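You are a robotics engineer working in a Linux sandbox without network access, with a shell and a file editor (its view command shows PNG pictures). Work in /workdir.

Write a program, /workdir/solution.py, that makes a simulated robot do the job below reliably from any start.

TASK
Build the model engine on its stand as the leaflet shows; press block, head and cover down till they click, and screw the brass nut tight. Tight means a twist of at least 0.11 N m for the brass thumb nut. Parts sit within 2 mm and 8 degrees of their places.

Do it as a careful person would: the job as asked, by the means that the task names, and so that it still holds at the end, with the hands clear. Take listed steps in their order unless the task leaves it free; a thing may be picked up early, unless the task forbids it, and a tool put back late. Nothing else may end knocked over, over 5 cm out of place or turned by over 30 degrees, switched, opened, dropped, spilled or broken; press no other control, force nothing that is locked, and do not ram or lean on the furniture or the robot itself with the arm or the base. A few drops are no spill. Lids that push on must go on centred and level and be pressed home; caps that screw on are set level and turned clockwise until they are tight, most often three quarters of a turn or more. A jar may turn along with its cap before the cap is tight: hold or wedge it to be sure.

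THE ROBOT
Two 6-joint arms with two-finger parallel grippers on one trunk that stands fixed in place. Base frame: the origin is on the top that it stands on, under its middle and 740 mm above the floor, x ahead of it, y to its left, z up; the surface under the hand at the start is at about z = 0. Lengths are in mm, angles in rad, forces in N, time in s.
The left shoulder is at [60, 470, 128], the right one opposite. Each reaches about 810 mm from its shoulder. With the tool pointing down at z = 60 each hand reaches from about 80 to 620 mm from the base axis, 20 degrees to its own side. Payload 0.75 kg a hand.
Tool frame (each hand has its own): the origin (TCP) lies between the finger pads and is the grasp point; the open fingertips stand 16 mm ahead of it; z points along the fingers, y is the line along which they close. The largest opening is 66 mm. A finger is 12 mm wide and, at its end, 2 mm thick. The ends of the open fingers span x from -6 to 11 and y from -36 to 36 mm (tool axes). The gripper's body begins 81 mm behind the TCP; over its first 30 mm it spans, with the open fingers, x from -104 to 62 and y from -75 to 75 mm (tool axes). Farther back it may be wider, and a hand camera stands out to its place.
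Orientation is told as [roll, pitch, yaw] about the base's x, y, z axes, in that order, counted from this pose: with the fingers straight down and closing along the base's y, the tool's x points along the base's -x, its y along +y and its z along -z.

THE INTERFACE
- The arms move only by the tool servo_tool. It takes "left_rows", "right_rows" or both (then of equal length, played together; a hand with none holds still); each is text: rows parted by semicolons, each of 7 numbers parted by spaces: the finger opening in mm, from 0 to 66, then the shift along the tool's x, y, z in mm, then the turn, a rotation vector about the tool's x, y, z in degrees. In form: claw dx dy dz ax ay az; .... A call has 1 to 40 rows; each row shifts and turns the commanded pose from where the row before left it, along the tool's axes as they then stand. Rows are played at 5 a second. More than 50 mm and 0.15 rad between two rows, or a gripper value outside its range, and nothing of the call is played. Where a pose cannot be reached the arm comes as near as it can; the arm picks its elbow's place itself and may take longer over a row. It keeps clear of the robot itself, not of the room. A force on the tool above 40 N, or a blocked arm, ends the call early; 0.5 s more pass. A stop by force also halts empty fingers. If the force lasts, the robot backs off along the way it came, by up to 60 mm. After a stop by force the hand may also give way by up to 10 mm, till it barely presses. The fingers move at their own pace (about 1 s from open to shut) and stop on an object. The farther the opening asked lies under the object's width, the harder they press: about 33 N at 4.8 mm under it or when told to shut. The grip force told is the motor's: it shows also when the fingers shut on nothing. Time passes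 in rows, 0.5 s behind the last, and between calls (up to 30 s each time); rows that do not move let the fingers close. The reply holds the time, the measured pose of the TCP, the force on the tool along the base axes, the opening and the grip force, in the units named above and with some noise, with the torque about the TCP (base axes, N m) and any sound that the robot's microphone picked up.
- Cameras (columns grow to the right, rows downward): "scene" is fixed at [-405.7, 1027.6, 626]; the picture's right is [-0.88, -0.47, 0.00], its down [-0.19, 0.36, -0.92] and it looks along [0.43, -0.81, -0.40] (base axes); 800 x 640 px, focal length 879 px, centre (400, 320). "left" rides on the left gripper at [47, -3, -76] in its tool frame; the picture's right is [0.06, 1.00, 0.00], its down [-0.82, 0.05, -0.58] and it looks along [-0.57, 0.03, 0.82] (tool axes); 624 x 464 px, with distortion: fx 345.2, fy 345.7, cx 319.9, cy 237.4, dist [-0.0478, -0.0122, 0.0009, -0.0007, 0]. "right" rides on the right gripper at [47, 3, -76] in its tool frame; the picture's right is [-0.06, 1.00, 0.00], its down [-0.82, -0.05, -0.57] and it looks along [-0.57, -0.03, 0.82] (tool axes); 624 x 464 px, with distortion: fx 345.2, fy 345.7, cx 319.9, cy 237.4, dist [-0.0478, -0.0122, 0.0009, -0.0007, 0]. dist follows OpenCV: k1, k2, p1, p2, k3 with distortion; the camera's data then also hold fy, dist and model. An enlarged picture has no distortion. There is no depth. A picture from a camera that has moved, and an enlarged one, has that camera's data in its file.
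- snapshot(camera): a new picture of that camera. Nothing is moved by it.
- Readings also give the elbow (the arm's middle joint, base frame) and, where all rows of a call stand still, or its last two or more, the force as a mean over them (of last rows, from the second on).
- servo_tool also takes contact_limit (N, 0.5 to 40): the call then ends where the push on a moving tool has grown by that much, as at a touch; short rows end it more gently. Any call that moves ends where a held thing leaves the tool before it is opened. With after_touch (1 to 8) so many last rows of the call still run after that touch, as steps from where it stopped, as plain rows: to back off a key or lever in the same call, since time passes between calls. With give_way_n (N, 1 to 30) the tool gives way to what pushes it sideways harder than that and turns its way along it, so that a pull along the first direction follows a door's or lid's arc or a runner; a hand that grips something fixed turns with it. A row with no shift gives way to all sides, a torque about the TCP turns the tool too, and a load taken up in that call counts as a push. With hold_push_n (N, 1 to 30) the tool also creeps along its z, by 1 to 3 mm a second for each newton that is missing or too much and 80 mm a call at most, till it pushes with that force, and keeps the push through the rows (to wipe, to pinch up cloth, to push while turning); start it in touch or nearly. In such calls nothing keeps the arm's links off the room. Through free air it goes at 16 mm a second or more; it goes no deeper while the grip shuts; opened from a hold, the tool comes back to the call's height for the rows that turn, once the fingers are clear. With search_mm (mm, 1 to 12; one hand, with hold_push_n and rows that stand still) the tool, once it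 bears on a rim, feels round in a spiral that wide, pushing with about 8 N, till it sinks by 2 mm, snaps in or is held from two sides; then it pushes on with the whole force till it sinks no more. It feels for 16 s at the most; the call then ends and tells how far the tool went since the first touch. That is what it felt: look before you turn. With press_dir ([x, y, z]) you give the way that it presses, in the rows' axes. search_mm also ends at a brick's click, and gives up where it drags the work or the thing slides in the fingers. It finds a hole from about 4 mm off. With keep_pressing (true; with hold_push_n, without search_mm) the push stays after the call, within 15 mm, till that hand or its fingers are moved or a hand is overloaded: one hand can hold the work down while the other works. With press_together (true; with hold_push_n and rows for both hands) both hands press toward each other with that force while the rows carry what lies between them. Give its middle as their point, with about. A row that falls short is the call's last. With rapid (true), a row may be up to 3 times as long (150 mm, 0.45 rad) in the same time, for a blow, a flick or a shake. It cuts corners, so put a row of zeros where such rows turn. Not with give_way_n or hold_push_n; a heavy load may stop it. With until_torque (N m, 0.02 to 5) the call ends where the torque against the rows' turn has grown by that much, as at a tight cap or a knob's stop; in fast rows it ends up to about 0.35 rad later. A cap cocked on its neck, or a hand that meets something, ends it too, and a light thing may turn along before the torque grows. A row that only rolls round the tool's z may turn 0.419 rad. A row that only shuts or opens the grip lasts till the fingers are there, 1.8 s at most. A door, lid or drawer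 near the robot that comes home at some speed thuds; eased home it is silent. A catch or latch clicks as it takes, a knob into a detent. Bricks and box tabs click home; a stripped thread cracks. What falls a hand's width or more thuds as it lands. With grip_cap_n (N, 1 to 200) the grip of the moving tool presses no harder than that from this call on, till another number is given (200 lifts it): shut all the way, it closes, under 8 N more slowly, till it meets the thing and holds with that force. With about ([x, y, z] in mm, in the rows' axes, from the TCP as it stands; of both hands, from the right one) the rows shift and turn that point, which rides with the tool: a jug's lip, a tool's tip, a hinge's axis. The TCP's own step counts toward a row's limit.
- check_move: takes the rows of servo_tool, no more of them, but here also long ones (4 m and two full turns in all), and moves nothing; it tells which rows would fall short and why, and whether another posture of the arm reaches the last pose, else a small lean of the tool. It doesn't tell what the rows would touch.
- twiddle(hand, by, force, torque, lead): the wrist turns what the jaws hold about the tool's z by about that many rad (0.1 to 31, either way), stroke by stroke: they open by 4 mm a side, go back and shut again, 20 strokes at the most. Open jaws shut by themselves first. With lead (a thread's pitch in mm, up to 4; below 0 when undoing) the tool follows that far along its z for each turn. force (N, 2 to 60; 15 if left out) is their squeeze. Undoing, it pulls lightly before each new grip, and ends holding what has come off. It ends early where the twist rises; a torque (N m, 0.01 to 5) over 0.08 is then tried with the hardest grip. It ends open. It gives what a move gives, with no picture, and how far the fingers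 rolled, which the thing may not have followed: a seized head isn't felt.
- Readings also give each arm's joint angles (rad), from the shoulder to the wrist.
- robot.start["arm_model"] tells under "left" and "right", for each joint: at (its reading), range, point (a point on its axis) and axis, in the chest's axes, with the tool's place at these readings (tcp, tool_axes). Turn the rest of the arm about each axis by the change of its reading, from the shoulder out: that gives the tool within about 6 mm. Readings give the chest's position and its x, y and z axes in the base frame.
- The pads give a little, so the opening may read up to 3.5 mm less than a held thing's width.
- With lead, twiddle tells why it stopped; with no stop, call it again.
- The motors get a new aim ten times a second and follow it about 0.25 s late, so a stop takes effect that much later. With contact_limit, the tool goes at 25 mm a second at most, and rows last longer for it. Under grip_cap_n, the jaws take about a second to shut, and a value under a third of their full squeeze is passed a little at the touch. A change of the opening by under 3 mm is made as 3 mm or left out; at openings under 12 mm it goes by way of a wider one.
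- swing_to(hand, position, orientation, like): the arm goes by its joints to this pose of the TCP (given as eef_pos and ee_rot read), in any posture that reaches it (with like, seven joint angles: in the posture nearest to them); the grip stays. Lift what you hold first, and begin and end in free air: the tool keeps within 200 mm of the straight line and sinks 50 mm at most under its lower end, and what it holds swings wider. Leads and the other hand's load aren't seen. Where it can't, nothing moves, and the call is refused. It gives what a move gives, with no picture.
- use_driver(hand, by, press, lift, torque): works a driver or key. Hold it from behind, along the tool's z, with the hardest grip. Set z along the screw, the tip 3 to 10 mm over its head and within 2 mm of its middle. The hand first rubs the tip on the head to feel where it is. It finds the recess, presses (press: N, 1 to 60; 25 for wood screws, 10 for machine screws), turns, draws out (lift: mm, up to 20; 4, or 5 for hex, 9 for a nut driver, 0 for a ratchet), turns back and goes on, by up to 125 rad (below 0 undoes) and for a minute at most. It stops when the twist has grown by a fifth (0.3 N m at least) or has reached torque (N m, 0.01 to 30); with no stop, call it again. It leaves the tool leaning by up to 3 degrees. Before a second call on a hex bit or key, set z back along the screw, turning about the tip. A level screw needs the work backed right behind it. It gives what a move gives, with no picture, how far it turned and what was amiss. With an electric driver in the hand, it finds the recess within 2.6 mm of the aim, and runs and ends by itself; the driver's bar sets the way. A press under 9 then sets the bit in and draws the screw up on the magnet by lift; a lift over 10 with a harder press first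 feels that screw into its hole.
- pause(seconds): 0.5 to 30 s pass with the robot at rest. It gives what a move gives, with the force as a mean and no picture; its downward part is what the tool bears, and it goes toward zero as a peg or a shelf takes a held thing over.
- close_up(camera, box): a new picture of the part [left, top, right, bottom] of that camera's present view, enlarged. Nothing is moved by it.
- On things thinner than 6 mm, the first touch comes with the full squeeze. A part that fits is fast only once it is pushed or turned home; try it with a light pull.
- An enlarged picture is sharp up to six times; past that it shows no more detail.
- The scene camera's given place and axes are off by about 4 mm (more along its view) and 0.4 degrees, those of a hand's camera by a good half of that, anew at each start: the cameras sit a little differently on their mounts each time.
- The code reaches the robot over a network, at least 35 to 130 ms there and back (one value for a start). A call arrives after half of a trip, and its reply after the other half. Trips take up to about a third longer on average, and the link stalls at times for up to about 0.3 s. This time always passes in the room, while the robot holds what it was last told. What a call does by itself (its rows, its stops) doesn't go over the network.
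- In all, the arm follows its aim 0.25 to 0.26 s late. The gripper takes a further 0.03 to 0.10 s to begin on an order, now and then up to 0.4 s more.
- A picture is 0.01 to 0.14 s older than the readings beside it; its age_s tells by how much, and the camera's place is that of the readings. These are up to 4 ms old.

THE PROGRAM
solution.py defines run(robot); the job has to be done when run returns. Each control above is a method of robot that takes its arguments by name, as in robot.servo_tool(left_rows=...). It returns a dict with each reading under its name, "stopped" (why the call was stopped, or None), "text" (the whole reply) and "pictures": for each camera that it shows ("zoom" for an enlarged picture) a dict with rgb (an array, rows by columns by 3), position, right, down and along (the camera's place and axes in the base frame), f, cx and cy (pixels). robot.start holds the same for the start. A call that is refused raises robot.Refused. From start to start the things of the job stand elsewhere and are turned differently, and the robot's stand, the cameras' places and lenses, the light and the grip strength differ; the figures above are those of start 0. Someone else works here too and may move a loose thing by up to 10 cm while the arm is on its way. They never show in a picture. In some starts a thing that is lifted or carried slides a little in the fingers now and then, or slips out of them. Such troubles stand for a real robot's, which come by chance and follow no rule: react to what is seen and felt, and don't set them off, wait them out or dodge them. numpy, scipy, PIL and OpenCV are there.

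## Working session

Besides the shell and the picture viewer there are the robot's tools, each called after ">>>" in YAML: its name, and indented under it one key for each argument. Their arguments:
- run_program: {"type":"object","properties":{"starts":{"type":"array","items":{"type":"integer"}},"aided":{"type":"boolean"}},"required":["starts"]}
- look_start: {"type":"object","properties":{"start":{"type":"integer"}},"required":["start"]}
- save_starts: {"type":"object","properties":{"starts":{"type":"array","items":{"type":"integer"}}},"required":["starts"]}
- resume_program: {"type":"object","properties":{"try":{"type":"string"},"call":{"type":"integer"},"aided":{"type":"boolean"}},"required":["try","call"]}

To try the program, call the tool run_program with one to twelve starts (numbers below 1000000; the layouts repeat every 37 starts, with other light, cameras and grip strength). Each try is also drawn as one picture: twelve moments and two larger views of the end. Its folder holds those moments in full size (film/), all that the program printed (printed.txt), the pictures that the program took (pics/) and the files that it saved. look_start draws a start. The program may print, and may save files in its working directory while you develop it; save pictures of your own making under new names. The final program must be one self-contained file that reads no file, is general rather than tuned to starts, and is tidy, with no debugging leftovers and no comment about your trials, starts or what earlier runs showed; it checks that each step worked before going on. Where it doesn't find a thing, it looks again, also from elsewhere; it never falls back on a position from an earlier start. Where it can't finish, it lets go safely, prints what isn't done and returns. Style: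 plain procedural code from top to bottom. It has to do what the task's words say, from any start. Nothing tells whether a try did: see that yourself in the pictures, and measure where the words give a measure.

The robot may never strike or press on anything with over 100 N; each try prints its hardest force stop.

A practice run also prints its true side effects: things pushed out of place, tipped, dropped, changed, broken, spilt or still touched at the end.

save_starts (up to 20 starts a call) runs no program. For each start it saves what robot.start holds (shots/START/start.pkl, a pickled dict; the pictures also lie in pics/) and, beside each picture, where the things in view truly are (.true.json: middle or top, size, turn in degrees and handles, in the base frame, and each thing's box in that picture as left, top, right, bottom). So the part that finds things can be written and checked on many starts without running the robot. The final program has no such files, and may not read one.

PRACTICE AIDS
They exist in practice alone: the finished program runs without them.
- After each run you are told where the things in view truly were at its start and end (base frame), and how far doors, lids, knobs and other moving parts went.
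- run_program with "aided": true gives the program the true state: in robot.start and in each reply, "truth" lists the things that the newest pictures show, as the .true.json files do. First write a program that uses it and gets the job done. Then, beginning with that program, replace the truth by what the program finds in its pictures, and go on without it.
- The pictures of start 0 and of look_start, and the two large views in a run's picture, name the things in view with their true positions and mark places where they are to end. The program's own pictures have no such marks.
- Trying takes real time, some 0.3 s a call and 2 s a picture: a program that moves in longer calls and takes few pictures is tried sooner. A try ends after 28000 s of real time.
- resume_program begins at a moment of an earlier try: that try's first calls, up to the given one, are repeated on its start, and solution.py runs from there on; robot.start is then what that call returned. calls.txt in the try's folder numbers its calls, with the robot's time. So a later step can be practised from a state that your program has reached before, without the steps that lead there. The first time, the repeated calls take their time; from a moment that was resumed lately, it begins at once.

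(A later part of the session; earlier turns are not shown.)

```bash
cd /workdir && cat src/70_plan.py src/75_look.py
```

```text
# ---------------------------------------------------------------------------------------------------------------------
# Choosing a grip that suits both where a part lies and where it is to go
# ---------------------------------------------------------------------------------------------------------------------

PAD, TIP = np.array([2.5, 0, 10]), np.array([2.5, 0, 15.3])
FLAT, ALONG = np.eye(4), turn(Y * np.pi / 2)


def grips(spot, width, leans, cost=0.0, headings=(0,)):
    """Tool poses with the pads at a spot of the part, leaning from its axis by any angle between the two (degrees).

    What is thin may also be taken with the very tips.
    """
    angles = np.radians(np.linspace(*leans, 1 + round((leans[1] - leans[0]) / 11)))
    turns = [leaning(heading, lean) for heading in headings for lean in np.unique([angles, -angles])]
    return [Record(tool=pose(R, spot - R @ (PAD + Z * back)), width=width, cost=cost + back / 2)
            for R in turns for back in ((0, 2.5) if width < 20 else (0,))]


def box_grips(places, height):
    return [grip for x in places for grip in grips((x, 0, height), 54, (0, 44), abs(x) / 20, (0, np.pi))]


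def shaft_grips(width, balance, places):
    return [grip for z in places for grip in grips((0, 0, z), width, (57, 123), abs(z - balance) / 10)]


GRIPS = dict(
    crank=shaft_grips(27, -12, (-34.5, -21.5, -6.5, 6.5, 21.5)),
    block=box_grips((-35, 0, 35), 52),
    piston=grips((0, 0, 17), 23, (0, 77)) + grips((0, 0, 11), 23, (90, 170)) + grips((0, 0, -17), 10, (90, 180), 2),
    head=box_grips((-33, 33), 14),
    cam=grips((0, 0, 0), 7, (90, 90), -2) + grips((0, 0, 28), 7, (90, 90), -2) + shaft_grips(10, 14, (-14, 14, 42)),
    cover=box_grips((-35, 0, 35), 17),
    boot=grips((0, 0, 6), 14, (0, 77)) + grips((0, 0, 3), 14, (90, 170)) + grips((0, 0, -9.5), 8, (90, 180), 3),
    cleaner=grips((0, 0, 1.5), 50, (0, 110)),
    nut=grips((0, 0, 2.5), 26, (0, 99)) + grips((0, 0, -0.5), 26, (110, 176)))

# entry: how high over its seat a part first meets the engine. drop: how high over it the part is let go.
# feet: its points that have to find their places. rests: how it may be set down on the mat.
PINS = [(-61, -19, 0), (61, -19, 0)]
FITS = dict(
    crank=Record(entry=14, drop=0, feet=[(0, 0, -61), (0, 0, 61)], rests=[ALONG]),
    block=Record(entry=10, drop=0, feet=PINS, rests=[FLAT]),
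    piston=Record(entry=23, drop=17, feet=[(0, 0, 1)], rests=[ALONG]),
    head=Record(entry=10, drop=0, feet=PINS, rests=[FLAT]),
    cam=Record(entry=12, drop=0, feet=[(0, 0, -55), (0, 0, 55)], rests=[ALONG]),
    cover=Record(entry=16, drop=0, feet=PINS, rests=[FLAT]),
    boot=Record(entry=11, drop=0, feet=[(0, 0, -12)], rests=[ALONG]),
    cleaner=Record(entry=28, drop=1, feet=[(0, 0, -7)], rests=[FLAT]),
    nut=Record(entry=15, drop=11, feet=[(0, 0, -6)], rests=[FLAT, ALONG]))


def spins(kind, T):
    """The poses that come to the same thing for this part. For a round one, the first has its y axis level."""
    if kind in BOXES:
        return T[None]
    level = pose(rot(Z * np.arctan2(T[1, 2], T[0, 2])) @ rot(Y * angle(T[:3, 2], Z)), T[:3, 3])
    return level @ turn(np.arange(32)[:, None] * np.pi / 16 * Z)


def strain(arm, tools, width, things):
    """How hard it is to work at each tool pose and to get away from it: for the joints, and for want of room."""
    poses = tools.reshape(-1, 4, 4)
    costs = np.full(len(poses), np.inf)
    index = np.flatnonzero(poses[:, 2, 2] < -0.25)
    if len(index):
        T = poses[index]
        q = posture(arm, np.stack([T, T @ shift(0, 0, -15), T @ shift(0, 0, -40), shift(0, 0, 50) @ T]))
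        slack = np.where(np.ptp(q, axis=0).max(-1) < 0.7, leeway(arm, q).min(0), -1)
        able = slack > 0
        if able.any():
            room = np.array([hand_gaps(arm, stage[able], min(width, 66), things) for stage in q]).min((0, 1))
            costs[index[able]] = (0.1 / (slack[able] + 0.03) + 2 * (1 + T[able, 2, 2])
                                  + 2 * np.exp(-room / 6) + 8 * np.exp(np.minimum(-room, 50)))
    return costs.reshape(tools.shape[:-2])


def efforts(arms, kind, T, spare, things):
    """For each arm and grip: the least strain of holding the part at this pose, and the tool's pose for it."""
    widths = np.array([grip.width for grip in GRIPS[kind]])
    tools = spins(kind, T) @ np.array([[grip.tool] for grip in GRIPS[kind]])
    costs = np.zeros((len(arms), *tools.shape[:2]))
    for (table, arm), width in itertools.product(zip(costs, arms), set(widths)):
        table[widths == width] = strain(arm, tools[widths == width], width + 2 * spare, things)
    return costs.min(2), tools[np.arange(len(tools)), costs.argmin(2)]


def clear_places(thing, things, rests, count):
    """Poses, turned every which way, in which the part could be set down on a free patch of the mat nearby."""
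    form, places = SHAPES[thing.kind], []
    standing = [one for one in others(things, thing) if one.kind != "room"]
    for k in range(count):
        T = turn(Z * 2.4 * k) @ rests[k % len(rests)]
        skin = apply(T, form.skin[:, :3])
        spots = DICE.uniform(-MAT + 15 - skin.min(0)[:2], MAT - 15 - skin.max(0)[:2], (400, 2))
        poses = pose(p=np.c_[spots, np.full(400, -skin[:, 2].min())]) @ T
        room = part_gaps(thing.kind, poses, standing, 120).min(0)
        best = np.argmax(room - norm(spots - DICE.normal(thing.T[:2, 3], 15 * k), axis=1) / 25)
        if room[best] > 3:
            places.append(poses[best])
    return places


def plan(arms, thing, goal, rests=()):
    """The best way to take the part to the goal, or else to one of the rests, from where it can be taken on."""
    kind, things, spares = thing.kind, others(arms[0].things, thing), (6, 3.5)
    takes, tools = zip(*[efforts(arms, kind, thing.T, spare, things) for spare in spares])
    takes = np.array(takes) + [grip.cost for grip in GRIPS[kind]] + 8 / np.reshape(spares, (2, 1, 1))
    puts = [np.inf + takes[0] if goal is None else efforts(arms, kind, shift(0, 0, FITS[kind].drop) @ goal, 2, things)[0]]
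    for rest in rests:
        between = efforts(arms, kind, rest, 6, things)[0]
        puts.append(between + 4 + min((between + puts[0]).min(), 25))
    costs = np.array(puts)[:, None] + takes
    option, spare, side, k = np.unravel_index(costs.argmin(), costs.shape)
    width = GRIPS[kind][k].width
    return Record(cost=costs.min(), arm=arms[side], take=tools[spare][side, k], width=width,
                  opening=width + 2 * spares[spare], rest=[None, *rests][option])


# ---------------------------------------------------------------------------------------------------------------------
# Keeping track of where everything is. A landmark is a thing whose pose is settled; a seat, a pose on the sump.
# ---------------------------------------------------------------------------------------------------------------------

STEPS = [("crank", ALONG), ("block", FLAT), *[("piston", shift(x, 0, 42)) for x in BORES], ("head", shift(0, 0, 66)),
         *[("cam", shift(0, y, 99) @ ALONG) for y in (14, -14)], ("cover", shift(0, 0, 90)),
         *[("boot", shift(x, 0, 120.4)) for x in BORES], ("cleaner", shift(0, 58, 103)), ("nut", shift(0, 58, 116.5))]
WORKSPACE = np.array([(-490, -330), (490, 270)])


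def make_thing(kind, T, landmark=False, seat=None):
    return Record(kind=kind, T=T, landmark=landmark, seat=seat, astray=False)


def centre(thing):
    return point(thing.T, SHAPES[thing.kind].middle)


def loose(things, kind=None):
    return [thing for thing in things if thing.kind in HEARTS and not thing.landmark and kind in (None, thing.kind)]


def engine(things):
    """The stand and the parts that are home on it."""
    return [thing for thing in things if thing.landmark and thing.seat is not None]


def on_engine(things, seat):
    return engine(things)[0].T @ seat


def track_engine(things, views):
    """Finds anew where the engine stands, for it may slide on the mat."""
    parts = engine(things)

    def observe(T):
        shown = [moved(part, T @ part.seat) for part in parts]
        return [(view, marks_in(view, shown, others(things, *parts))) for view in views]

    for reach in 2, 12:
        found = fit(observe, parts[0].T, spread((reach, reach, 0.01), (1e-5, 1e-5, reach / 150)))
        dbg('engine %.2f %d' % (found.share, found.support), offset(SUMP, found.T)[[0, 1, 5]] * [1, 1, 1000])
        if found.share > 0.45 and found.support > 50:
            for part in parts:
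                part.T = found.T @ part.seat
            return


def note_strays(things, views):
    """Marks the loose parts that the views do not show where they were."""
    for thing in loose(things):
        if thing.seat is None and likeness(thing.kind, thing.T[None], views)[0][0] < -0.15:
            clear = [without(view, others(things, thing)) for view in views]
            thing.astray = likeness(thing.kind, thing.T[None], clear)[0][0] < -0.15
            dbg('stray?', thing.kind, thing.T[:3, 3], thing.astray)


def take_stock(things, views, low, high):
    """Strikes out the strays, and finds the missing parts between the two corners."""
    note_strays(things, views)
    things[:] = [thing for thing in things if not thing.astray]
    views = [without(view, things) for view in views]
    atop = apply(on_engine(things, FLAT), DICE.uniform((-75, -35, 0), (75, 85, 135), (8000, 3)))
    places = np.vstack([DICE.uniform((*low, -6), (*high, 55), (150000, 3)), atop])
    room = gaps(places[:, None], np.zeros(1), things, 60.0).min(0)
    places = places[(room > 2) & (room < 56)]
    for kind in HEARTS if views else ():
        wanted, untried = sum(step[0] == kind for step in STEPS), places
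        for _ in range(wanted + 2):
            if sum(thing.kind == kind for thing in things) < wanted:
                found = find(kind, views, things, sightings(kind, views, things, untried))
                dbg('stock', kind, found.T[:3, 3], np.array([found.worth, found.match, found.share]))
                if found.worth > 0.1 and found.share > 0.3:
                    things.append(make_thing(kind, found.T))
                    views = [without(view, things[-1:]) for view in views]
                elif kind == "piston":
                    untried = untried[norm(untried - found.T[:3, 3], axis=1) > 20]


def floor_spots(things, low, high):
    spots = DICE.uniform((*low, 5), (*high, 5), (400, 3))
    return spots[~hidden(spots, np.array([0, -60, 500]), [one for one in things if one.kind not in HEARTS])]


def search(arms, near=None):
    """Looks for the parts anew: round one place, or all over the table."""
    things = arms[0].things
    if near is None:
        spots = np.vstack([floor_spots(things, *WORKSPACE), floor_spots(things, -MAT - 40, MAT + 40)])
        take_stock(things, survey(arms, spots, 14, 320), *WORKSPACE)
    else:
        corners = np.clip(near[:2] + [[-150], [150]], *WORKSPACE)
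        lookers = arms if abs(near[0]) < 110 else [arms[int(near[0] > 0)]]
        take_stock(things, survey(lookers, floor_spots(things, *corners), 6, 300), *corners)


def get_bearings(robot):
    """Sets up both arms, and finds the mat, the leaflet, the stand and the parts."""
    trunk, leaflet = make_thing("robot", ROUGH_BASE), make_thing("leaflet", shift(0, 175, TABLE))
    things = [make_thing("room", FLAT), trunk, leaflet, make_thing("mat", FLAT, True),
              make_thing("plinth", SUMP, True, FLAT), make_thing("sump", SUMP, True, FLAT)]
    arms = [make_arm(robot, hand, things) for hand in ("left", "right")]
    for arm, other in zip(arms, arms[::-1]):
        arm.other = other
        mount_camera(arm)
    inner = floor_spots(things, -MAT - 40, MAT + 40)
    views = survey(arms, inner, 4, 400)
    trunk.T = shift(*np.mean([arm.error[:3] for arm in arms], 0)) @ ROUGH_BASE
    views += survey(arms[::-1], np.vstack([inner, floor_spots(things, *WORKSPACE)]), 10, 340)
    find_leaflet(leaflet, views)
    track_engine(things, views)
    take_stock(things, views, *WORKSPACE)
    return arms


def mat_in_view(arm, q):
    """How well the camera would see the mat from each posture, 1 at best."""
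    eyes = tool_pose(arm, q) @ arm.eye.T
    rays = sight(moved(arm.eye, np.eye(4)), np.mgrid[30:624:80, 20:150:60].T) @ np.swapaxes(eyes[:, :3, :3], 1, 2)
    ground = eyes[:, None, :2, 3] + rays[..., :2] * eyes[:, None, 2:3, 3] / np.maximum(-rays[..., 2:], 0.01)
    return np.minimum(2 * (abs(ground) < MAT).all(-1).mean(1), 1)


def prospects(arm, q, thing, screens):
    """How good a look at the part each posture gives, and the way from the part to the camera."""
    skin = apply(thing.T, SHAPES[thing.kind].skin[:30, :3])
    eyes = (tool_pose(arm, q) @ arm.eye.T)[:, :3, 3]
    shown = np.array([1 - hidden(skin, eye, screens).mean() for eye in eyes])
    return 2 * shown / (shown.max() + 0.01) + mat_in_view(arm, q) - rows_to(arm, q) / 60, unit(eyes - centre(thing))


def look_at(arm, thing):
    """A wide and an enlarged view of the part from where the hand is, once the hand's true pose is known."""
    wide = picture(arm)
    located = locate(arm, wide)
    close = picture(arm, centre(thing), 1.15 * SHAPES[thing.kind].radius + 10)
    return Record(located=located, wide=wide, close=without(close, others(arm.things, thing)))


def look_round(arm, thing):
    """Enlarged views of the part from two sides. The wide ones serve to check on all the rest."""
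    looks = []
    for _ in range(2):
        q = outlooks(arm, np.tile(centre(thing), (600, 1)), 190 + SHAPES[thing.kind].radius, 90)[:60]
        if not len(q):
            raise Setback(f"the {arm.hand} camera cannot get at the {thing.kind}")
        worth, ways = prospects(arm, q, thing, others(arm.things, thing))
        worth += sum(np.minimum(angle(ways, unit(look.wide.T[:3, 3] - centre(thing))), 0.9) for look in looks)
        if thing.kind == "cover" and not looks:
            worth += 3 * np.minimum(abs(ways @ thing.T[:3, 0]), 0.65)  # Only its ends tell which way round it is.
        travel(arm, q[np.argmax(worth + np.minimum(angle(ways, Z), 0.7))])
        looks.append(look_at(arm, thing))
    wide = [look.wide for look in looks if look.located]
    note_strays(others(arm.things, thing), wide)
    if thing.seat is not None:
        track_engine(arm.things, wide)
    return [look.close for look in looks]


def examine(arms, thing):
    """Finds a loose part anew, from close by."""
    thing.astray, things = True, others(arms[0].things, thing)
    views = look_round(arms[int(centre(thing)[0] > 0)], thing)
    places = DICE.normal(point(thing.T, Z * HEARTS[thing.kind][1]), 12, (4000, 3))
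    found = find(thing.kind, views, things, [thing.T, *sightings(thing.kind, views, things, places)])
    dbg('examine', thing.kind, np.array([found.match, found.share, found.support, found.T[2, 2]]), found.T[:3, 3], offset(thing.T, found.T)[:3])
    show('ex', views, moved(thing, found.T))
    if found.match < 0.15 or found.share < 0.33 or found.share + found.match / 2 < 0.55:
        raise Setback(f"the {thing.kind} is not where it was")
    thing.T, thing.astray = found.T, False


def refit(thing, guesses, pivot, doubt, views, things):
    """Fits the part to the edges in the views from each guess at its pose, turning it about the pivot (its own frame)."""
    heart, screens = shift(*pivot), others(things, thing)

    def observe(T):
        return [(view, marks_in(view, [moved(thing, T @ inv(heart))], screens)) for view in views]

    for _ in range(2 if thing.kind == "cam" else 1):  # A camshaft may have rolled, and its lobes with it.
        found = max((fit(observe, T @ heart, doubt, starts=48) for T in guesses), key=lambda one: one.support * one.share)
        found.T = found.T @ inv(heart)
        guesses = lookalikes(thing.kind, found.T)
    dbg('refit', thing.kind, len(views), '%.2f %d' % (found.share, found.support), offset(thing.T @ heart, found.T @ heart) * MR)
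    show('fit', views, moved(thing, found.T))
    return found
```

```bash
cd /workdir && cat src/20_parts.py; cat b.sh build.sh lg.sh mk.sh sub.py; ls; cat x_log.py x_try.py
```

```text
# ---------------------------------------------------------------------------------------------------------------------
# The kit. The world's frame is the mat's: origin in the middle of its top, x to the robot's right, y away from it.
# Round parts have their axis along their own z.
# ---------------------------------------------------------------------------------------------------------------------

MAT = np.array([318.0, 148.0])
TABLE = -10.0
BORES = (-42, -14, 14, 42)
SIDES = (-1, 1)
CORNERS = list(itertools.product(SIDES, SIDES))
RACKS = dict(piston=[(x, -108, 27) for x in (-285, -237, -189, -141)], boot=[(x, -118, 13) for x in (135, 177, 219, 261)])
SUMP = shift(0, -72, 58)


def dowels(z):
    return sum((lathe([(2.5, z), (2.5, z + 5), (0.7, z + 9)], STEEL, at=shift(s * 61, -19, 0)) for s in SIDES), [])


def mat_shape():
    pitch = MAT / (16, 7.5)
    grid = [line((x, -118, 0), (x, 138, 0), LIGHT_LINE, 9.9) for x in np.arange(-15, 16) * pitch[0]]
    grid += [line((-298 if y > -118 else -100, y, 0), (298, y, 0), LIGHT_LINE, 9.9) for y in np.arange(-6.5, 7) * pitch[1]]
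    racks = [box((-303, -122, 0), (-123, -94, 27), WOOD), box((119.5, -131, 0), (277, -105, 13), WOOD)]
    racks += [ring(radius, shift(*p)) for kind, radius in (("piston", 6.4), ("boot", 4.5)) for p in RACKS[kind]]
    cradles = [(x, -35, 5.5, 13, 19, 29) for x in (-279, -157)]
    cradles += [(x, y, 3.5, 10, 11, 19) for x in (150, 260) for y in (-62, -12)]
    for x, y, gap, wide, bed, top in cradles:
        racks += [slab((x - 4, y - gap, 0), (x + 4, y + gap, bed), WOOD)]
        racks += [slab((x - 4, y + s * gap, 0), (x + 4, y + s * wide, top), WOOD) for s in SIDES]
    return shape(frame((*-MAT, 0), (*MAT, 0), 5), *grid, *racks)


def plinth_shape():
    return shape(slab((-95, -48, -58), (95, 78, -41.3)), frame((-95, -48, -41.3), (95, 78, -41.3)))


def sump_shape():
    ends = [box((s * 56, t * 6.7, -18), (s * 66, t * 27, 0)) for s, t in CORNERS]
    walls = [box((-56, s * 21, -18), (56, s * 27, 0)) for s in SIDES]
    return shape(slab((-66, -28, -41), (66, 28, -18)), rod(3.5, -41, 74, at=shift(0, 58, 0)), *ends, *walls, dowels(0))


def crank_shape():
    webs = [rod(13.6, x + s * 7.5 - 2.25, x + s * 7.5 + 2.25, DARK) for x in BORES for s in SIDES]
    return shape(rod(22.7, -76, -68, DARK), lathe([(12.9, 67.3), (10.9, 72), (12.9, 76)], DARK, rims=(0, 2)),
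                 rod(5, -68, -52, STEEL, rims=()), rod(5, 52, 67.3, STEEL, rims=()), *webs)


def cam_shape():
    lobes = [rod(4.85, -2, 2, DARK, at=turn(Z * np.pi * quarter / 2) @ shift(1.2, 0, z + s * 3.5))
             for z, quarter in zip(BORES, (0, 3, 1, 2)) for s in SIDES]
    collars = [rod(6.05, s * 49.5 - 1.5, s * 49.5 + 1.5, STEEL) for s in SIDES]
    return shape(rod(3.55, -58.8, 68, STEEL), rod(10.9, 68, 76, BRASS), *lobes, *collars)


def block_shape():
    bores = [ring(12.4, shift(x, 0, 66)) for x in BORES]
    plugs = [rod(5.7, 27, 27.8, BRASS, at=shift(x, 0, 42) @ turn(X * np.pi / 2), rims=(1,)) for x in BORES]
    _, *outside = box((-66, -27, 0), (66, 27, 66), BLUE)
    inside = [slab((-66, a, 0), (66, b, top))[0] for a, b, top in ((-27, -12.4, 66), (-27, 27, 64.5), (12.4, 27, 66))]
    return shape(outside, inside, frame((-56, -21, 0), (56, 21, 0)), *bores, *plugs, dowels(66))


def head_shape():
    tappets = [rod(3.1, 24, 26, BRASS, at=shift(x + s * 5, t * 14, 0), rims=(1,)) for x in BORES for s, t in CORNERS]
    forks = [slab((s * 52, t * 14 + u * 3.4, 24), (s * 58, t * 14 + u * 9, 39), STEEL) for s, t in CORNERS for u in SIDES]
    stud = shift(0, 58, 0)
    return shape(box((-66, -27, 0), (66, 27, 24), STEEL), slab((-21, 27, 6), (21, 44, 20), STEEL),
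                 slab((-13, 45, 8), (13, 71, 28), BRASS), rod(14, 28, 30, STEEL, GREY, stud, rims=(1,)),
                 rod(2.4, 30, 57, STEEL, at=stud, rims=()), *tappets, *forks)


def cover_shape():
    holes = [ring(4.3, shift(x, 0, 28)) for x in BORES]
    stripes = [line((-60, s * y + t * 0.6, 28.6), (60, s * y + t * 0.6, 28.6), step=12)
               for s, t in CORNERS for y in (13, 17, 21)]
    notches = [frame((66, s * 9.5, 0), (66, s * 18.5, 18), 2) for s in SIDES]
    return shape(box((-66, -27, 0), (66, 27, 28), RED), *holes, *stripes, *notches)


def piston_shape():
    return shape(lathe([(10, 1), (11.6, 3), (11.6, 22.2), (10.9, 23)], STEEL, rims=(0, 3)),
                 lathe([(2, -23), (5.4, -20), (5.4, -17.5), (3.3, -14.5), (3.3, 1)], STEEL, rims=(0, 1)),
                 *[ring(11.6, shift(0, 0, z), DARK_LINE) for z in (15, 17.5, 20)])


def boot_shape():
    return shape(lathe([(7, -2.4), (7, 10.9), (5.5, 13)], YELLOW),
                 lathe([(2.2, -12.8), (4, -10.3), (4, -2.4)], GREY, rims=(0, 2)))


def cleaner_shape():
    return shape(rod(25, -7, -5, STEEL, GREY), rod(24, -5, 5, ORANGE, rims=()), rod(25, 5, 7, STEEL, GREY),
                 *[ring(3, shift(0, 0, s * 7)) for s in SIDES])


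def nut_shape():
    return shape(lathe([(12.4, -2.5), (13, -1.8), (13, 5.7), (12.4, 6.5)], BRASS, rims=(1, 3)),
                 rod(6, -6.5, -2.5, BRASS, rims=(0,)), *[ring(2.8, shift(0, 0, s * 6.5)) for s in SIDES])


def room_shape():
    """The table, the board under the mat, and the space behind the leaflet that the arms stay out of."""
    return shape(slab((-900, -600, -60), (900, 600, TABLE)), slab((*-MAT - 2, TABLE), (*MAT + 2, 0)),
                 slab((-900, 380, TABLE), (900, 600, 900)), slab((-900, 170, 520), (900, 600, 900)))


def robot_shape():
    """The arms' feet and the camera mast, in the robot's base frame."""
    feet = [lathe([(112, 0), (112, 22), (66, 22), (66, 85), (50, 85), (50, 160)], DARK, at=shift(60, s * 470, 0), rims=())
            for s in SIDES]
    heels = [slab((-140, s * 415, 0), (0, s * 525, 60)) for s in SIDES]
    return shape(*feet, *heels, lathe([(52, 0), (52, 70), (38, 70), (38, 120)], rims=()),
                 rod(25, 0, 700, at=shift(0, 0, 100) @ turn(-0.3 * Y), rims=()))


def leaflet_shape():
    """The sheet, leaning back on its wedge."""
    corners = [(-210, 0, 4.5), (210, 0, 4.5), (210, 140, 266), (-210, 140, 266)]
    wedge = [slab((-210, 0.53 * z, z), (210, 193, z + 12)) for z in range(0, 264, 12)]
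    return shape(*wedge, *[line(corners[k - 1], corners[k], step=8) for k in range(4)])


def finger_corners(width, back):
    """The corners of one finger's cross-section, so far back from its tip."""
    return np.array([(2.5 + s * (4.4 + 0.3 * back), width / 2 + y, 15.3 - back)
                     for s in SIDES for y in (0.085 * back - 0.4, min(2.2 + 0.4 * back, 27))])


def finger_shape():
    return shape(*[slab(finger_corners(0, back)[0], finger_corners(0, back)[3] + 5 * Z) for back in range(5, 90, 5)])


def palm_shape():
    return shape(slab((-28, -75, -104), (35, 75, -73)), slab((-108, -28, -130), (62, 28, -77)), rod(42, -240, -100))


SHAPES = dict(room=room_shape(), robot=robot_shape(), leaflet=leaflet_shape(), mat=mat_shape(), plinth=plinth_shape(),
              sump=sump_shape(), crank=crank_shape(), block=block_shape(), piston=piston_shape(), head=head_shape(), cam=cam_shape(),
              cover=cover_shape(), boot=boot_shape(), cleaner=cleaner_shape(), nut=nut_shape(), finger=finger_shape(),
              palm=palm_shape(), forearm=shape(rod(45, 0, 300)))


#!/bin/bash
# b.sh [until kind] [resume run/stateN]
cd /workdir; ./build.sh x_log.py x_try.py; echo "UNTIL='$1'; RESUME='/workdir/runs/$2.pkl'" >> solution.py
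#!/bin/bash
# build.sh [extra files]: solution.py = src + extras
cd /workdir; cat src/*.py "$@" > solution.py; python -c "import ast;ast.parse(open('solution.py').read())"
#!/bin/bash
# lg.sh run from to : dbg lines by call number, good locates hidden, settle misses joined
python - "$@" <<'P'
import sys,re,glob
f=sorted(glob.glob(f'/workdir/runs/*{sys.argv[1]}/dbg.txt'))[-1]; a=int(sys.argv[2]) if len(sys.argv)>2 else 0; b=int(sys.argv[3]) if len(sys.argv)>3 else 1e9
out=''
for l in open(f):
    m=re.match(r'\[(\d+) ',l)
    if m and not a<=int(m[1])<=b: continue
    if re.search(r'locate \w+ True',l) and len(sys.argv)<5: continue
    if '  miss' in l: out=out.rstrip('\n')+' ~'+l.split()[-1]+'\n'; continue
    out+=re.sub(r' +',' ',l)[:230].rstrip()+'\n'
print(out)
P
cd /workdir; export OMP_NUM_THREADS=1 OPENBLAS_NUM_THREADS=1; python mock.py $1 > v/a.txt 2>&1 & python mock.py $2 > v/b.txt 2>&1; wait; tail -n 12 v/a.txt v/b.txt | cut -c1-250
def sub(f,a,b,n=1):
    f=f if '/' in f else '/workdir/src/'+f
    s=open(f).read(); assert s.count(a)>=1,(f,a); open(f,'w').write(s.replace(a,b) if n==0 else s.replace(a,b,n))
an1.py
an2.py
an3.py
an4.py
an5.py
an6.py
an7.py
b.sh
bt.py
build.sh
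cache
dev.py
dims.py
ev.py
ev.sh
exp1.py
exp2.py
exp3.py
exp4.py
fingers.py
lg.sh
loc007.pkl
mk.sh
mkcache.py
mkthings.py
mock.py
models.tpl
mont.py
old
orth.py
pics
plot.py
rp.py
runs
shots
solution.py
src
start0
sub.py
survey.py
survey2.py
sv.py
t1.py
t2.py
t3.py
tri.py
v
views009.pkl
x_exp.py
x_log.py
x_probe.py
x_survey.py
x_try.py
import pickle, time
np.set_printoptions(precision=2,suppress=True,linewidth=200,legacy='1.25')
MR=np.repeat([1,1000],3); LOG=Record(n=0,t=0,file=None,robot=None)
def dbg(*a):
    if LOG.file is None: LOG.file=open('dbg.txt','w')
    print('[%d %.0f]'%(LOG.n,LOG.t),*a,file=LOG.file,flush=True)
class Logged:
    def __init__(s,robot): s.r=robot; s.start=robot.start; s.Refused=robot.Refused; s.f=open('log.pkl','wb'); s.truth=[]; s.note('start',{},robot.start); LOG.robot=s
    def note(s,name,k,r):
        r=dict(r); LOG.t=r.get('t',LOG.t); s.truth=r.get('truth',s.truth)
        if r.get('pictures'): r['pictures']={c:{**p,'rgb':cv2.imencode('.png',p['rgb'],[cv2.IMWRITE_PNG_COMPRESSION,1])[1]} for c,p in r['pictures'].items()}
        pickle.dump((name,k,r),s.f); s.f.flush()
    def __getattr__(s,name):
        def f(**k):
            r=getattr(s.r,name)(**k); LOG.n+=1; s.note(name,k,r); return r
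        return f
def show(tag,views,thing):
    for k,v in enumerate(views):
        im=np.clip(v.rgb,0,255).astype(np.uint8)[:,:,::-1].copy()
        m=marks_in(v,[thing])
        for a in project(v,m[:,:3]): cv2.circle(im,tuple((a*16).astype(int).tolist()),20,(255,0,255),-1,cv2.LINE_AA,4)
        cv2.putText(im,'%d %s %s'%(LOG.n,tag,thing.kind),(3,24),0,.9,(0,255,255),2)
        cv2.imwrite('s%04d_%d_%s_%s.jpg'%(LOG.n,k,tag,thing.kind),im)
import zlib
def pack_view(v): return Record(**{**vars(v),'rgb':cv2.imencode('.jpg',np.clip(v.rgb,0,255).astype(np.uint8),[cv2.IMWRITE_JPEG_QUALITY,97,cv2.IMWRITE_JPEG_SAMPLING_FACTOR,cv2.IMWRITE_JPEG_SAMPLING_FACTOR_444])[1]})
def dump_case(tag,**k):
    k['views']=[pack_view(v) for v in k['views']]; k['truth']=LOG.robot.truth
    open('c%04d_%s.pkl'%(LOG.n,tag),'wb').write(zlib.compress(pickle.dumps(k),1))
import os
_run,_fit_part,_get_bearings=run,fit_part,get_bearings
def save_state(arms):
    pickle.dump(([Record(**{k:v for k,v in vars(a).items() if k not in('robot','other','things')}) for a in arms],arms[0].things),open('state%d.pkl'%LOG.n,'wb'))
def fit_part(arms,kind,seat):
    if any(t.kind==kind and np.allclose(t.seat,seat) for t in engine(arms[0].things)): return True
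    for a in arms: a.eye.rgb=a.eye.rgb.astype(np.uint8)
    dbg('=== STEP',kind); save_state(arms)
    if kind==UNTIL: return False
    r=_fit_part(arms,kind,seat)
    if kind=='nut' or not r: save_state(arms)
    return r
_find,_refit,_take_stock,_track_engine=find,refit,take_stock,track_engine
def find(kind,views,things,seeds):
    if len(views)<4: dump_case('find_'+kind,kind=kind,views=views,things=things,seeds=seeds)
    return _find(kind,views,things,seeds)
def refit(thing,guesses,pivot,doubt,views,things):
    import inspect as I
    dump_case(I.stack()[1].function+'_'+thing.kind,thing=thing,guesses=guesses,pivot=pivot,doubt=doubt,views=views,things=things)
    return _refit(thing,guesses,pivot,doubt,views,things)
def take_stock(things,views,low,high):
    dump_case('stock',things=things,views=views,low=low,high=high); return _take_stock(things,views,low,high)
def track_engine(things,views):
    dump_case('engine',things=things,views=views); return _track_engine(things,views)
def get_bearings(robot):
    if not robot.start['t']: return _get_bearings(robot)
    A,things=pickle.load(open(RESUME,'rb')); LOG.n=int(RESUME.split('state')[1][:-4])
    for a,o in zip(A,A[::-1]): a.robot,a.other,a.things,a.berth=robot,o,things,getattr(a,"berth",0)
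    return A
def run(robot):
    robot.start.setdefault('t',1)
    try: _run(Logged(robot))
    except Exception:
        import traceback; dbg('CRASH',traceback.format_exc()); print('CRASH')
    dbg('END cpu %.0f'%time.process_time())
UNTIL=RESUME=None
```

```bash
cd /workdir && cat src/50_see.py src/60_find.py
```

```text
# ---------------------------------------------------------------------------------------------------------------------
# Looking: colours, and finding the hand's true pose from the mat
# ---------------------------------------------------------------------------------------------------------------------

MAT_COLOUR = np.array([66, 96, 78])
FINGER_EDGES = [((6.53, -0.47, 14.77), (-1.59, -0.43, 14.31)), ((8.5, 2.22, 14.94), (19.32, 17.37, -24.1)),
                ((-1.39, -0.25, 12.69), (-17.6, 3.78, -37.67))]


def mount_camera(arm):
    """Finds how the camera sits on the hand, from the open fingers in its picture."""
    view = arm.eye = make_view(arm.robot.snapshot(camera=arm.hand)["pictures"][arm.hand])
    told = inv(read_pose(arm.reply, arm.hand)) @ view.T
    marks = np.vstack([line(*(np.array(ends) + Y * 33) * (1, s, 1), step=2)[0][1] for ends in FINGER_EDGES for s in SIDES])
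    fits = [fit(lambda T: [(moved(view, T), marks)], told @ shift(*guess), spread(1.4, 0.003), -1)
            for guess in itertools.product((-3, 0, 3), (-3, 0, 3), (-4, 0, 4))]
    view.T = max(fits, key=lambda found: found.support - norm(offset(told, found.T)) ** 2 / 40).T


def moved(record, T):
    return Record(**{**vars(record), "T": T})


def mask_fingers(view, width):
    """Clears view.free where the fingers show. The view is posed in the tool's frame."""
    free = np.ones(view.rgb.shape[:2], np.uint8)
    for s in SIDES:
        corners = np.vstack([finger_corners(width, back) for back in range(0, 81, 10)]) * (1, s, 1)
        outline = cv2.convexHull(project(view, corners).astype(np.int32))
        cv2.fillConvexPoly(free, outline, 0)
        cv2.polylines(free, [outline], True, 0, int(view.focal[0] / 60))
    view.free = free.astype(np.float32)
    return view


def hues(rgb):
    """Each pixel's log ratios of red and of blue to green, and its brightness."""
    logs = np.log(rgb + 2)
    return logs[..., 0] - logs[..., 1], logs[..., 2] - logs[..., 1], rgb.max(-1)


def colour_view(view):
    """Tells each pixel's paint, and where the bare mat shows."""
    red, blue, light = hues(cv2.GaussianBlur(view.rgb, (0, 0), 0.7))
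    pale = (abs(red - 0.025) < 0.115) & (abs(blue + 0.03) < 0.13)
    rules = [(PLAIN, view.free < 1),
             (BLUE, (blue > 0.12) & (red < -0.1) & (light > 25)),
             (RED, (red > 0.8) & (blue > -0.3) & (light > 25)),
             (DARK, (light < 25) | (pale & (light < 65))),
             (GREY, pale),
             (GREEN, (abs(red + 0.37) < 0.16) & (abs(blue + 0.2) < 0.14)),
             (WOOD, (abs(red - 0.17) < 0.09) & (abs(blue + 0.34) < 0.14) & (light > 80)),
             (ORANGE, (red > 0.45) & (blue < -0.3)),
             (YELLOW, (blue < -1.2 - 4 * np.maximum(red - 0.2, 0))),
             (BRASS, (blue < -0.56) & (red > -0.05)),
             (BROWN, (red > 0.14) & (light > 35))]
    view.paints = np.select([where for _, where in rules], [paint for paint, _ in rules], PLAIN).astype(np.uint8)
    view.depth = np.full(view.free.shape, 1500, np.float32)
    brush = np.ones((3 + 2 * int(view.focal[0] / 300),) * 2)
    view.mat = cv2.erode(cv2.morphologyEx(np.float32(view.paints == GREEN), cv2.MORPH_CLOSE, brush), np.ones((3, 3)))


def picture(arm, target=None, radius=None):
    """A view from the hand's camera, enlarged round the target if one is given, with the colours evened out."""
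    T = tool_pose(arm) @ arm.eye.T
    if target is None:
        view = make_view(arm.robot.snapshot(camera=arm.hand)["pictures"][arm.hand])
    else:
        size = np.array(arm.eye.rgb.shape[1::-1])
        half = size * np.clip(radius * arm.eye.focal[0] / norm(target - T[:3, 3]) / size[1], 0.1, 0.48)
        middle = np.clip(project(moved(arm.eye, T), target), half, size - half)
        corners = [int(number) for number in (*middle - half, *middle + half)]
        view = make_view(arm.robot.close_up(camera=arm.hand, box=corners)["pictures"]["zoom"])
    view = moved(mask_fingers(moved(view, arm.eye.T), arm.width), T)
    view.screens = body(arm.other)
    red, blue, light = hues(view.rgb)
    green = (abs(red + 0.38) < 0.16) & (abs(blue + 0.22) < 0.2) & (light > 40) & (view.free > 0)
    if target is None and green.mean() > 0.05:
        arm.gain = MAT_COLOUR / np.median(view.rgb[green], axis=0)
    view.rgb = view.rgb * np.float32(arm.gain)
    colour_view(view)
    return view


def outline_fit(view, doubt):
    """A first, rough pose of the camera, at which the green pixels lie on the mat and the wooden ones off it."""
    green, wood = (cv2.morphologyEx((view.paints == paint) * view.free, cv2.MORPH_OPEN, np.ones((3, 3)))
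                   for paint in (GREEN, WOOD))
    if green.mean() < 0.02:
        return view.T, doubt
    cv2.fillConvexPoly(wood, cv2.convexHull(cv2.findNonZero(green)), 0)
    pixels = DICE.permutation(cv2.findNonZero(green + wood)[:, 0])[:15000]
    sides = (green - wood)[pixels[:, 1], pixels[:, 0]]
    rays, root = sight(view, pixels) @ view.T[:3, :3], np.linalg.cholesky(doubt)

    def outside(motion):
        T = nudge(view.T, root @ motion)
        ways = rays @ T[:3, :3].T
        return (abs(T[:2, 3] + ways[:, :2] * T[2, 3] / np.maximum(-ways[:, 2:], 0.05)) - MAT).max(1)

    motion = np.zeros(6)
    for scale in 30, 4:
        motion = least_squares(lambda m: np.r_[np.arctan(np.maximum(sides * outside(m) + 1, 0) / scale), 2 * m], motion,
                               ftol=1e-4, max_nfev=40).x
    rim = abs(outside(motion)) < 5
    J = np.array([outside(motion + 1e-5 * way) - outside(motion) for way in np.eye(6)])[:, rim] / 1e-5
    return nudge(view.T, root @ motion), root @ inv(np.eye(6) + J @ J.T / max(rim.sum(), 1) / 0.7 ** 2) @ root.T


def locate(arm, *views):
    """Finds the tool's true pose from the mat and the engine in the views, and learns the arm's errors from it."""
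    kept = np.ones(len(arm.error))
    kept[DRIFT] = 0.96 * np.exp(-norm(arm.q - arm.last_seen) / 1.5)
    arm.error, arm.last_seen = arm.error * kept, arm.q
    arm.doubt = arm.doubt * np.outer(kept, kept) + ERROR_DOUBT * (1 - kept ** 2)
    here = tool_pose(arm)
    H = offset(here, tool_pose(arm, error=arm.error + 1e-5 * np.eye(len(kept)))).T / 1e-5
    doubt = H @ arm.doubt @ H.T
    fixed = [thing for thing in arm.things if thing.landmark]
    loose = others(arm.things, *fixed)

    def observe(T):
        return [(moved(view, T), marks_in(moved(view, T), fixed, loose)) for view in views]

    T = here @ arm.eye.T
    lever = np.eye(6)
    lever[:3, 3:] = np.cross(T[:3, 3] - here[:3, 3], np.eye(3))
    H, doubt = lever @ H, lever @ doubt @ lever.T
    lost = np.trace(doubt[3:, 3:]) > 0.012 ** 2
    start, window = outline_fit(moved(views[0], T), doubt) if lost else (T, doubt)
    for widening, starts in (1, 160 if lost else 24), (6, 200):
        found = fit(observe, start, widening * window, -1, starts)
        surprise = offset(T, found.T)
        good = found.support > 30 and found.share > 0.47 and surprise @ inv(doubt) @ surprise < 60
        if good:
            break
    if good and lost:
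        cells = [shift(*MAT / (16, 7.5) * cell, 0) @ found.T for cell in itertools.product((-1, 0, 1), repeat=2)]
        second, found = sorted((fit(observe, cell, doubt / 100, -1, 0) for cell in cells), key=lambda one: one.support)[-2:]
        good = found.support > second.support + 12
    dbg('locate', arm.hand, good, '%.2f %d' % (found.share, found.support), lost, offset(here, found.T @ inv(arm.eye.T)) * MR, '%.1f' % np.sqrt(surprise @ inv(doubt) @ surprise), widening)
    if good:
        gain = arm.doubt @ H.T @ inv(doubt)
        for _ in range(4):
            arm.error = arm.error + gain @ offset(tool_pose(arm) @ arm.eye.T, found.T)
        arm.doubt = arm.doubt - gain @ (doubt - found.doubt) @ gain.T + ERROR_DOUBT * (surprise[3:] @ surprise[3:])
    for view in views:
        view.T = tool_pose(arm) @ arm.eye.T
    if arm.held:
        arm.held.T = tool_pose(arm) @ arm.hold
    return good


def leaning(heading, tilt):
    """The tool's orientation, fingers down but for the tilt and closing level."""
    return rot(np.multiply.outer(heading, Z)) @ rot(np.multiply.outer(tilt, Y)) @ DOWN


def outlooks(arm, targets, reach, lowest, tilts=(-0.5, 1.0)):
    """Postures, drawn at random, from which the camera sees a target from that far."""
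    R = leaning(DICE.uniform(-np.pi, np.pi, len(targets)), DICE.uniform(*tilts, len(targets)))
    T = pose(R, targets - R @ arm.eye.T[:3, 3] - R @ [-0.33, 0, 0.94] * reach)
    q = posture(arm, T)
    q = q[(leeway(arm, q) > 0.05) & (T[:, 2, 3] > lowest)]
    return q[clearance(arm, q) > 25]


def rows_to(arm, q):
    return np.maximum(strides(forward(arm, np.stack([arm.q + 0 * q, q])))[0], abs(q - arm.q).max(-1) / 0.13)


def survey(arms, spots, count, reach):
    """Takes so many views, each from where it adds most to what the others show of the spots."""
    views, seen = [], []
    for arm in np.repeat(arms, count // len(arms)):
        q = outlooks(arm, spots[DICE.integers(len(spots), size=1500)], reach, 0.7 * reach)[:400]
        if not len(q):
            continue
        eyes = tool_pose(arm, q) @ arm.eye.T
        rays = spots - eyes[:, None, :3, 3]
        blank = moved(mask_fingers(arm.eye, arm.claw), np.eye(4))
        worth = sample(blank.free, project(blank, apply(inv(eyes), spots))) * np.minimum(reach / norm(rays, axis=-1), 1) ** 2
        for shown, ways in seen:
            worth *= 1 - shown * (0.6 + 0.4 * np.exp(-(angle(unit(rays), ways) / 0.3) ** 2))
        travel(arm, q[np.argmax(worth.sum(1) / (40 + rows_to(arm, q)))])
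        view = picture(arm)
        if locate(arm, view):
            views.append(view)
            rays = spots - view.T[:3, 3]
            shown = sample(view.free, project(view, spots)) * ~hidden(spots, view.T[:3, 3], arm.things)
            seen.append((shown * np.minimum(1.1 * reach / norm(rays, axis=1), 1) ** 2, unit(rays)))
    return views


# ---------------------------------------------------------------------------------------------------------------------
# Finding parts
# ---------------------------------------------------------------------------------------------------------------------

# How much a pixel's colour (columns, PLAIN to DARK) speaks for a paint (rows, PLAIN to STEEL).
LIKES = np.array([[0, 0, 0, 0, 0, 0, 0, 0, 0, 0, 0]] * 4 + [
    [0, -4, -4, -4, 4, -4, -4, -4, -1, -2, 2],
    [0, -4, -4, 1, -4, 4, 2, -4, -4, 0, 1],
    [0, -4, -3, 2, -4, 2, 4, -4, 0, 0, 0],
    [0, -4, -3, -1, -4, -4, -4, 4, 3, -2, -2],
    [0, -3, -2, 0, -4, -4, 0, 3, 4, 0, 0],
    [0, -4, -3, -1, -4, -4, -2, -2, -1, 4, 2],
    [0, -3, -4, 0, -4, -4, -4, -4, -2, 2, 4],
    [0, -3, -3, -1, -2, -2, -2, -2, -1, 4, 3]]) / 4

# For each part: its main paint, and the middle of its main body.
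HEARTS = dict(block=(BLUE, 33), cover=(RED, 14), head=(GREY, 12), crank=(DARK, 0), cleaner=(GREY, 0), cam=(BRASS, 72),
              piston=(GREY, 12), nut=(BRASS, 2), boot=(YELLOW, 5))
# The colours of the things that are plain enough for other parts to be made out against them.
BACKDROPS = dict(mat=[], plinth=[BROWN, RED, ORANGE], block=[BLUE], cover=[BROWN, RED, ORANGE])
BEARINGS = unit(DICE.normal(size=(400, 3)))


def showing(form):
    """For each bearing: the area that each skin point shows, and whether its halo point lies beside the outline."""
    if not hasattr(form, "shows"):
        P, normals, areas = form.skin[:500, :3], form.skin[:500, 3:6], form.skin[:500, 6]
        form.halo = P + normals * (3 + form.radius / 12)
        form.shows = np.maximum(BEARINGS @ normals.T, 0) * areas * [
            pierce(form.solids, P + 0.3 * normals, P + 500 * way, -0.2).min(0) == 1 for way in BEARINGS]
        form.beside = np.array([pierce(form.solids, form.halo - 500 * way, form.halo + 500 * way, 2).min(0) == 1
                                for way in BEARINGS])
    return form


def paints_at(view, P):
    """The colours seen at these points; PLAIN where they are out of sight."""
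    x, y = np.moveaxis(np.rint(project(view, P)).astype(int), -1, 0)
    height, width = view.paints.shape
    index = (y * width + x) * ((x >= 0) & (x < width) & (y >= 0) & (y < height))
    return view.paints.ravel()[index] * (index > 0) * ((P - view.T[:3, 3]) @ view.T[:3, 2] < view.depth.ravel()[index])


def without(view, things):
    """The view with the things' depth noted. Backdrops count as bare mat in it, and the other things are blanked."""
    height, width = view.paints.shape
    eye, rays = view.T[:3, 3], 1500 * sight(view, np.mgrid[1:width:3, 1:height:3].T)
    view = moved(view, view.T)
    for thing in [*things, *view.screens]:
        if thing.kind != "room":
            share = open_share(eye + rays, eye, [thing], 0 if thing.kind == "mat" else 2)
            depth = np.where(share < 1, share * (rays @ view.T[:3, 2]), 1500).reshape(-1, (width + 1) // 3)
            depth = cv2.resize(np.float32(depth), (width, height), interpolation=cv2.INTER_NEAREST)
            view.depth = np.minimum(view.depth, depth + 2)
            own = np.isin(view.paints, BACKDROPS.get(thing.kind, range(BROWN, STEEL))) & (depth < 1500)
            view.paints = np.where(own, GREEN if thing.kind in BACKDROPS else PLAIN, view.paints)
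    return view


def likeness(kind, poses, views, count=500):
    """How well each pose accounts for the colours in the views, 1 at best; and how much of the part shows at all."""
    form = showing(SHAPES[kind])
    P, halo = apply(poses, form.skin[:count, :3]), apply(poses, form.halo[:count])
    normals, paints = form.skin[:count, 3:6], form.skin[:count, 7].astype(int)
    liked, shown = np.zeros((2, len(poses)))
    for view in views:
        way = unit(view.T[:3, 3] - poses[:, :3, 3])
        sharpness = np.minimum(1.2 * view.focal[0] / norm(view.T[:3, 3] - poses[:, :3, 3], axis=1), 1.5) ** 3
        bearing = np.einsum("ni,nij->nj", way, poses[:, :3, :3])
        nearest = np.argmax(bearing @ BEARINGS.T, 1)
        mirrors_ground = (paints == STEEL) & (2 * (bearing @ normals.T) * (poses[:, 2, :3] @ normals.T) < way[:, 2:])
        areas = form.shows[nearest, :count] * np.where(mirrors_ground, 0.1, 1) * sharpness[:, None]
        beside = form.beside[nearest, :count]
        seen, around = np.zeros((2, *areas.shape), int)
        seen[areas > 0], around[beside] = paints_at(view, P[areas > 0]), paints_at(view, halo[beside])
        spill = np.sum(LIKES[HEARTS[kind][0], around] > 0.4, 1) / (beside.sum(1) + 1)
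        liked += np.sum(areas * LIKES[paints, seen], 1) - 0.7 * spill * np.sum(areas * (seen > 0), 1)
        shown += np.sum(areas * (seen > 0), 1)
    buried = P[..., 2] + 2 < np.where((abs(P[..., 0]) < MAT[0]) & (abs(P[..., 1]) < MAT[1]), 0, TABLE)
    return liked / (shown + form.shows[:, :count].sum(1).mean()) - buried.mean(1), shown


def part_gaps(kind, poses, things, count=300):
    """For each thing and each pose, the gap between it and the part."""
    skin = apply(poses, SHAPES[kind].skin[:count, :3])
    return gaps(skin, np.zeros(skin.shape[1]), things)


BOXES = ("block", "head", "cover")


def restings(kind, places):
    """Poses, drawn at random, in which the part might rest with its heart near one of the places."""
    count = len(places)
    R = rot(DICE.normal(0, 0.1, (count, 3))) @ rot(DICE.uniform(0, 2 * np.pi, (count, 1)) * Z)
    rolls = DICE.choice([1] if kind in ("crank", "cam") else [0, 0, 0, 0.5, 1, 1, 2, 3], (count, 1))
    return pose(R @ rot(rolls * np.pi / 2 * X), places) @ shift(0, 0, -HEARTS[kind][1])


def lookalikes(kind, T):
    """The pose, and those that might be taken for it."""
    heart = shift(0, 0, HEARTS[kind][1])
    if kind in BOXES:
        turns = [turn(Z * np.pi * j) @ turn(X * np.pi * k / 2) for j in (0, 1) for k in range(0, 4, 2 - (kind == "block"))]
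    elif kind == "cam":
        turns = [turn(Z * np.pi * k / 5) for k in range(10)]
    elif kind == "cleaner":
        turns = [turn(X * np.pi * (T[2, 2] < 0))]
    else:
        turns = [np.eye(4), turn(X * np.pi)]
    poses = T @ heart @ np.array(turns) @ inv(heart)
    if kind == "crank":
        poses = np.vstack([poses @ shift(0, 0, along) for along in (0, -4.5, 4.5, -14, 14)])
    if kind in ("piston", "boot"):
        axes = np.array([Z, -Z, *[rot(Z * k * np.pi / 7) @ unit(X + k % 2 * Z) for k in range(14)]])
        poses = np.vstack([poses[:1], pose(swing(Z, axes), point(T, heart[:3, 3])) @ inv(heart)])
    return poses


def colour_fit(kind, T, views, doubt, rounds):
    heart = shift(0, 0, HEARTS[kind][1])
    return climb(lambda at: likeness(kind, at @ inv(heart), views, 160)[0], T @ heart, doubt, rounds, 54) @ inv(heart)


def refine(kind, poses, views, things):
    """Improves the poses by their colours and the better ones by their edges, and gives the best."""
    radius = SHAPES[kind].radius
    doubt = spread(1.5 + radius / 30, min(0.3, 6 / radius))
    views = sorted(views, key=lambda view: -likeness(kind, poses, [view], 60)[1].sum() * view.focal[0]
                   / norm(view.T[:3, 3] - poses[0, :3, 3]))[:5]
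    poses = np.array([*poses, *[colour_fit(kind, T, views, doubt, 4) for T in poses]])
    matches = likeness(kind, poses, views)[0]
    results = [fit_thing(kind, T, views, doubt / 2, things, 32) for T in poses[matches >= matches.max() - 0.15]]
    for found in results:
        found.match = max(likeness(kind, found.T[None], views)[0][0], 0)
        afloat = max(part_gaps(kind, found.T[None], things).min(), 0)
        found.worth = found.match * found.share / (1 + (afloat / 6) ** 2)
    return max(results, key=lambda found: found.worth * found.support)


def votes(views, places, paint):
    seen = np.array([paints_at(view, places) for view in views])
    return LIKES[paint, seen].sum(0) / (np.sum(seen > 0, 0) + 1)


def sightings(kind, views, things, places):
    """Poses near any of the places at which the colours suggest a part of this kind."""
    paint, heart, radius = HEARTS[kind][0], Z * HEARTS[kind][1], SHAPES[kind].radius
    places = places[votes(views, places, paint) > 0.4]
    circle = rot(np.arange(12)[:, None] * np.pi / 6 * Z) @ X * (radius + 8)
    places = places[votes(views, places[:, None] + circle, paint).clip(0).mean(1) < 0.25]
    if not len(places):
        return []
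    _, cell, crowd = np.unique(places[:, :2] // 20, axis=0, return_inverse=True, return_counts=True)
    odds = votes(views, places, paint) ** 3 / (crowd[cell] + 3)
    poses = restings(kind, DICE.normal(DICE.choice(places, 8000, p=odds / odds.sum()), 2 + 3 * (kind == "piston")))
    poses = poses[np.argsort(-likeness(kind, poses, views, 50)[0])[:600]]
    solid = [thing for thing in things if thing.kind != "mat"]
    scores = likeness(kind, poses, views, 200)[0] * (part_gaps(kind, poses, solid, 40).min(0) > -8)
    seeds = []
    while len(seeds) < 6 and scores.max() > 0.05:
        T = poses[scores.argmax()]
        scores[norm(point(poses, heart) - point(T, heart), axis=1) < min(radius, 25)] = 0
        seeds.append(colour_fit(kind, T, views, spread(3 if kind == "cam" else radius / 7, min(0.3, 10 / radius)), 7))
    return seeds


def find(kind, views, things, seeds):
    """The likeliest pose of the part that any of the seeds leads to."""
    if not seeds:
        return Record(T=np.eye(4), worth=0.0, match=0.0, share=0.0)
    scores = likeness(kind, np.array(seeds), views)[0]
    best = max((refine(kind, T[None], views, things) for T in np.array(seeds)[scores >= scores.max() - 0.2]),
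               key=lambda found: found.worth)
    for _ in range(3):
        before, best = best, refine(kind, lookalikes(kind, best.T), views, things)
        if best.worth < 1.15 * before.worth:
            break
    return best


def find_leaflet(leaflet, views):
    guesses = [shift(x, 0, 0) @ leaflet.T for x in range(-75, 76, 15)]
    fits = [fit_thing("leaflet", T, views, spread((7, 6, 0.3), (0.002, 0.002, 0.025))) for T in guesses]
    leaflet.T = max(fits, key=lambda found: found.support * found.share).T
```

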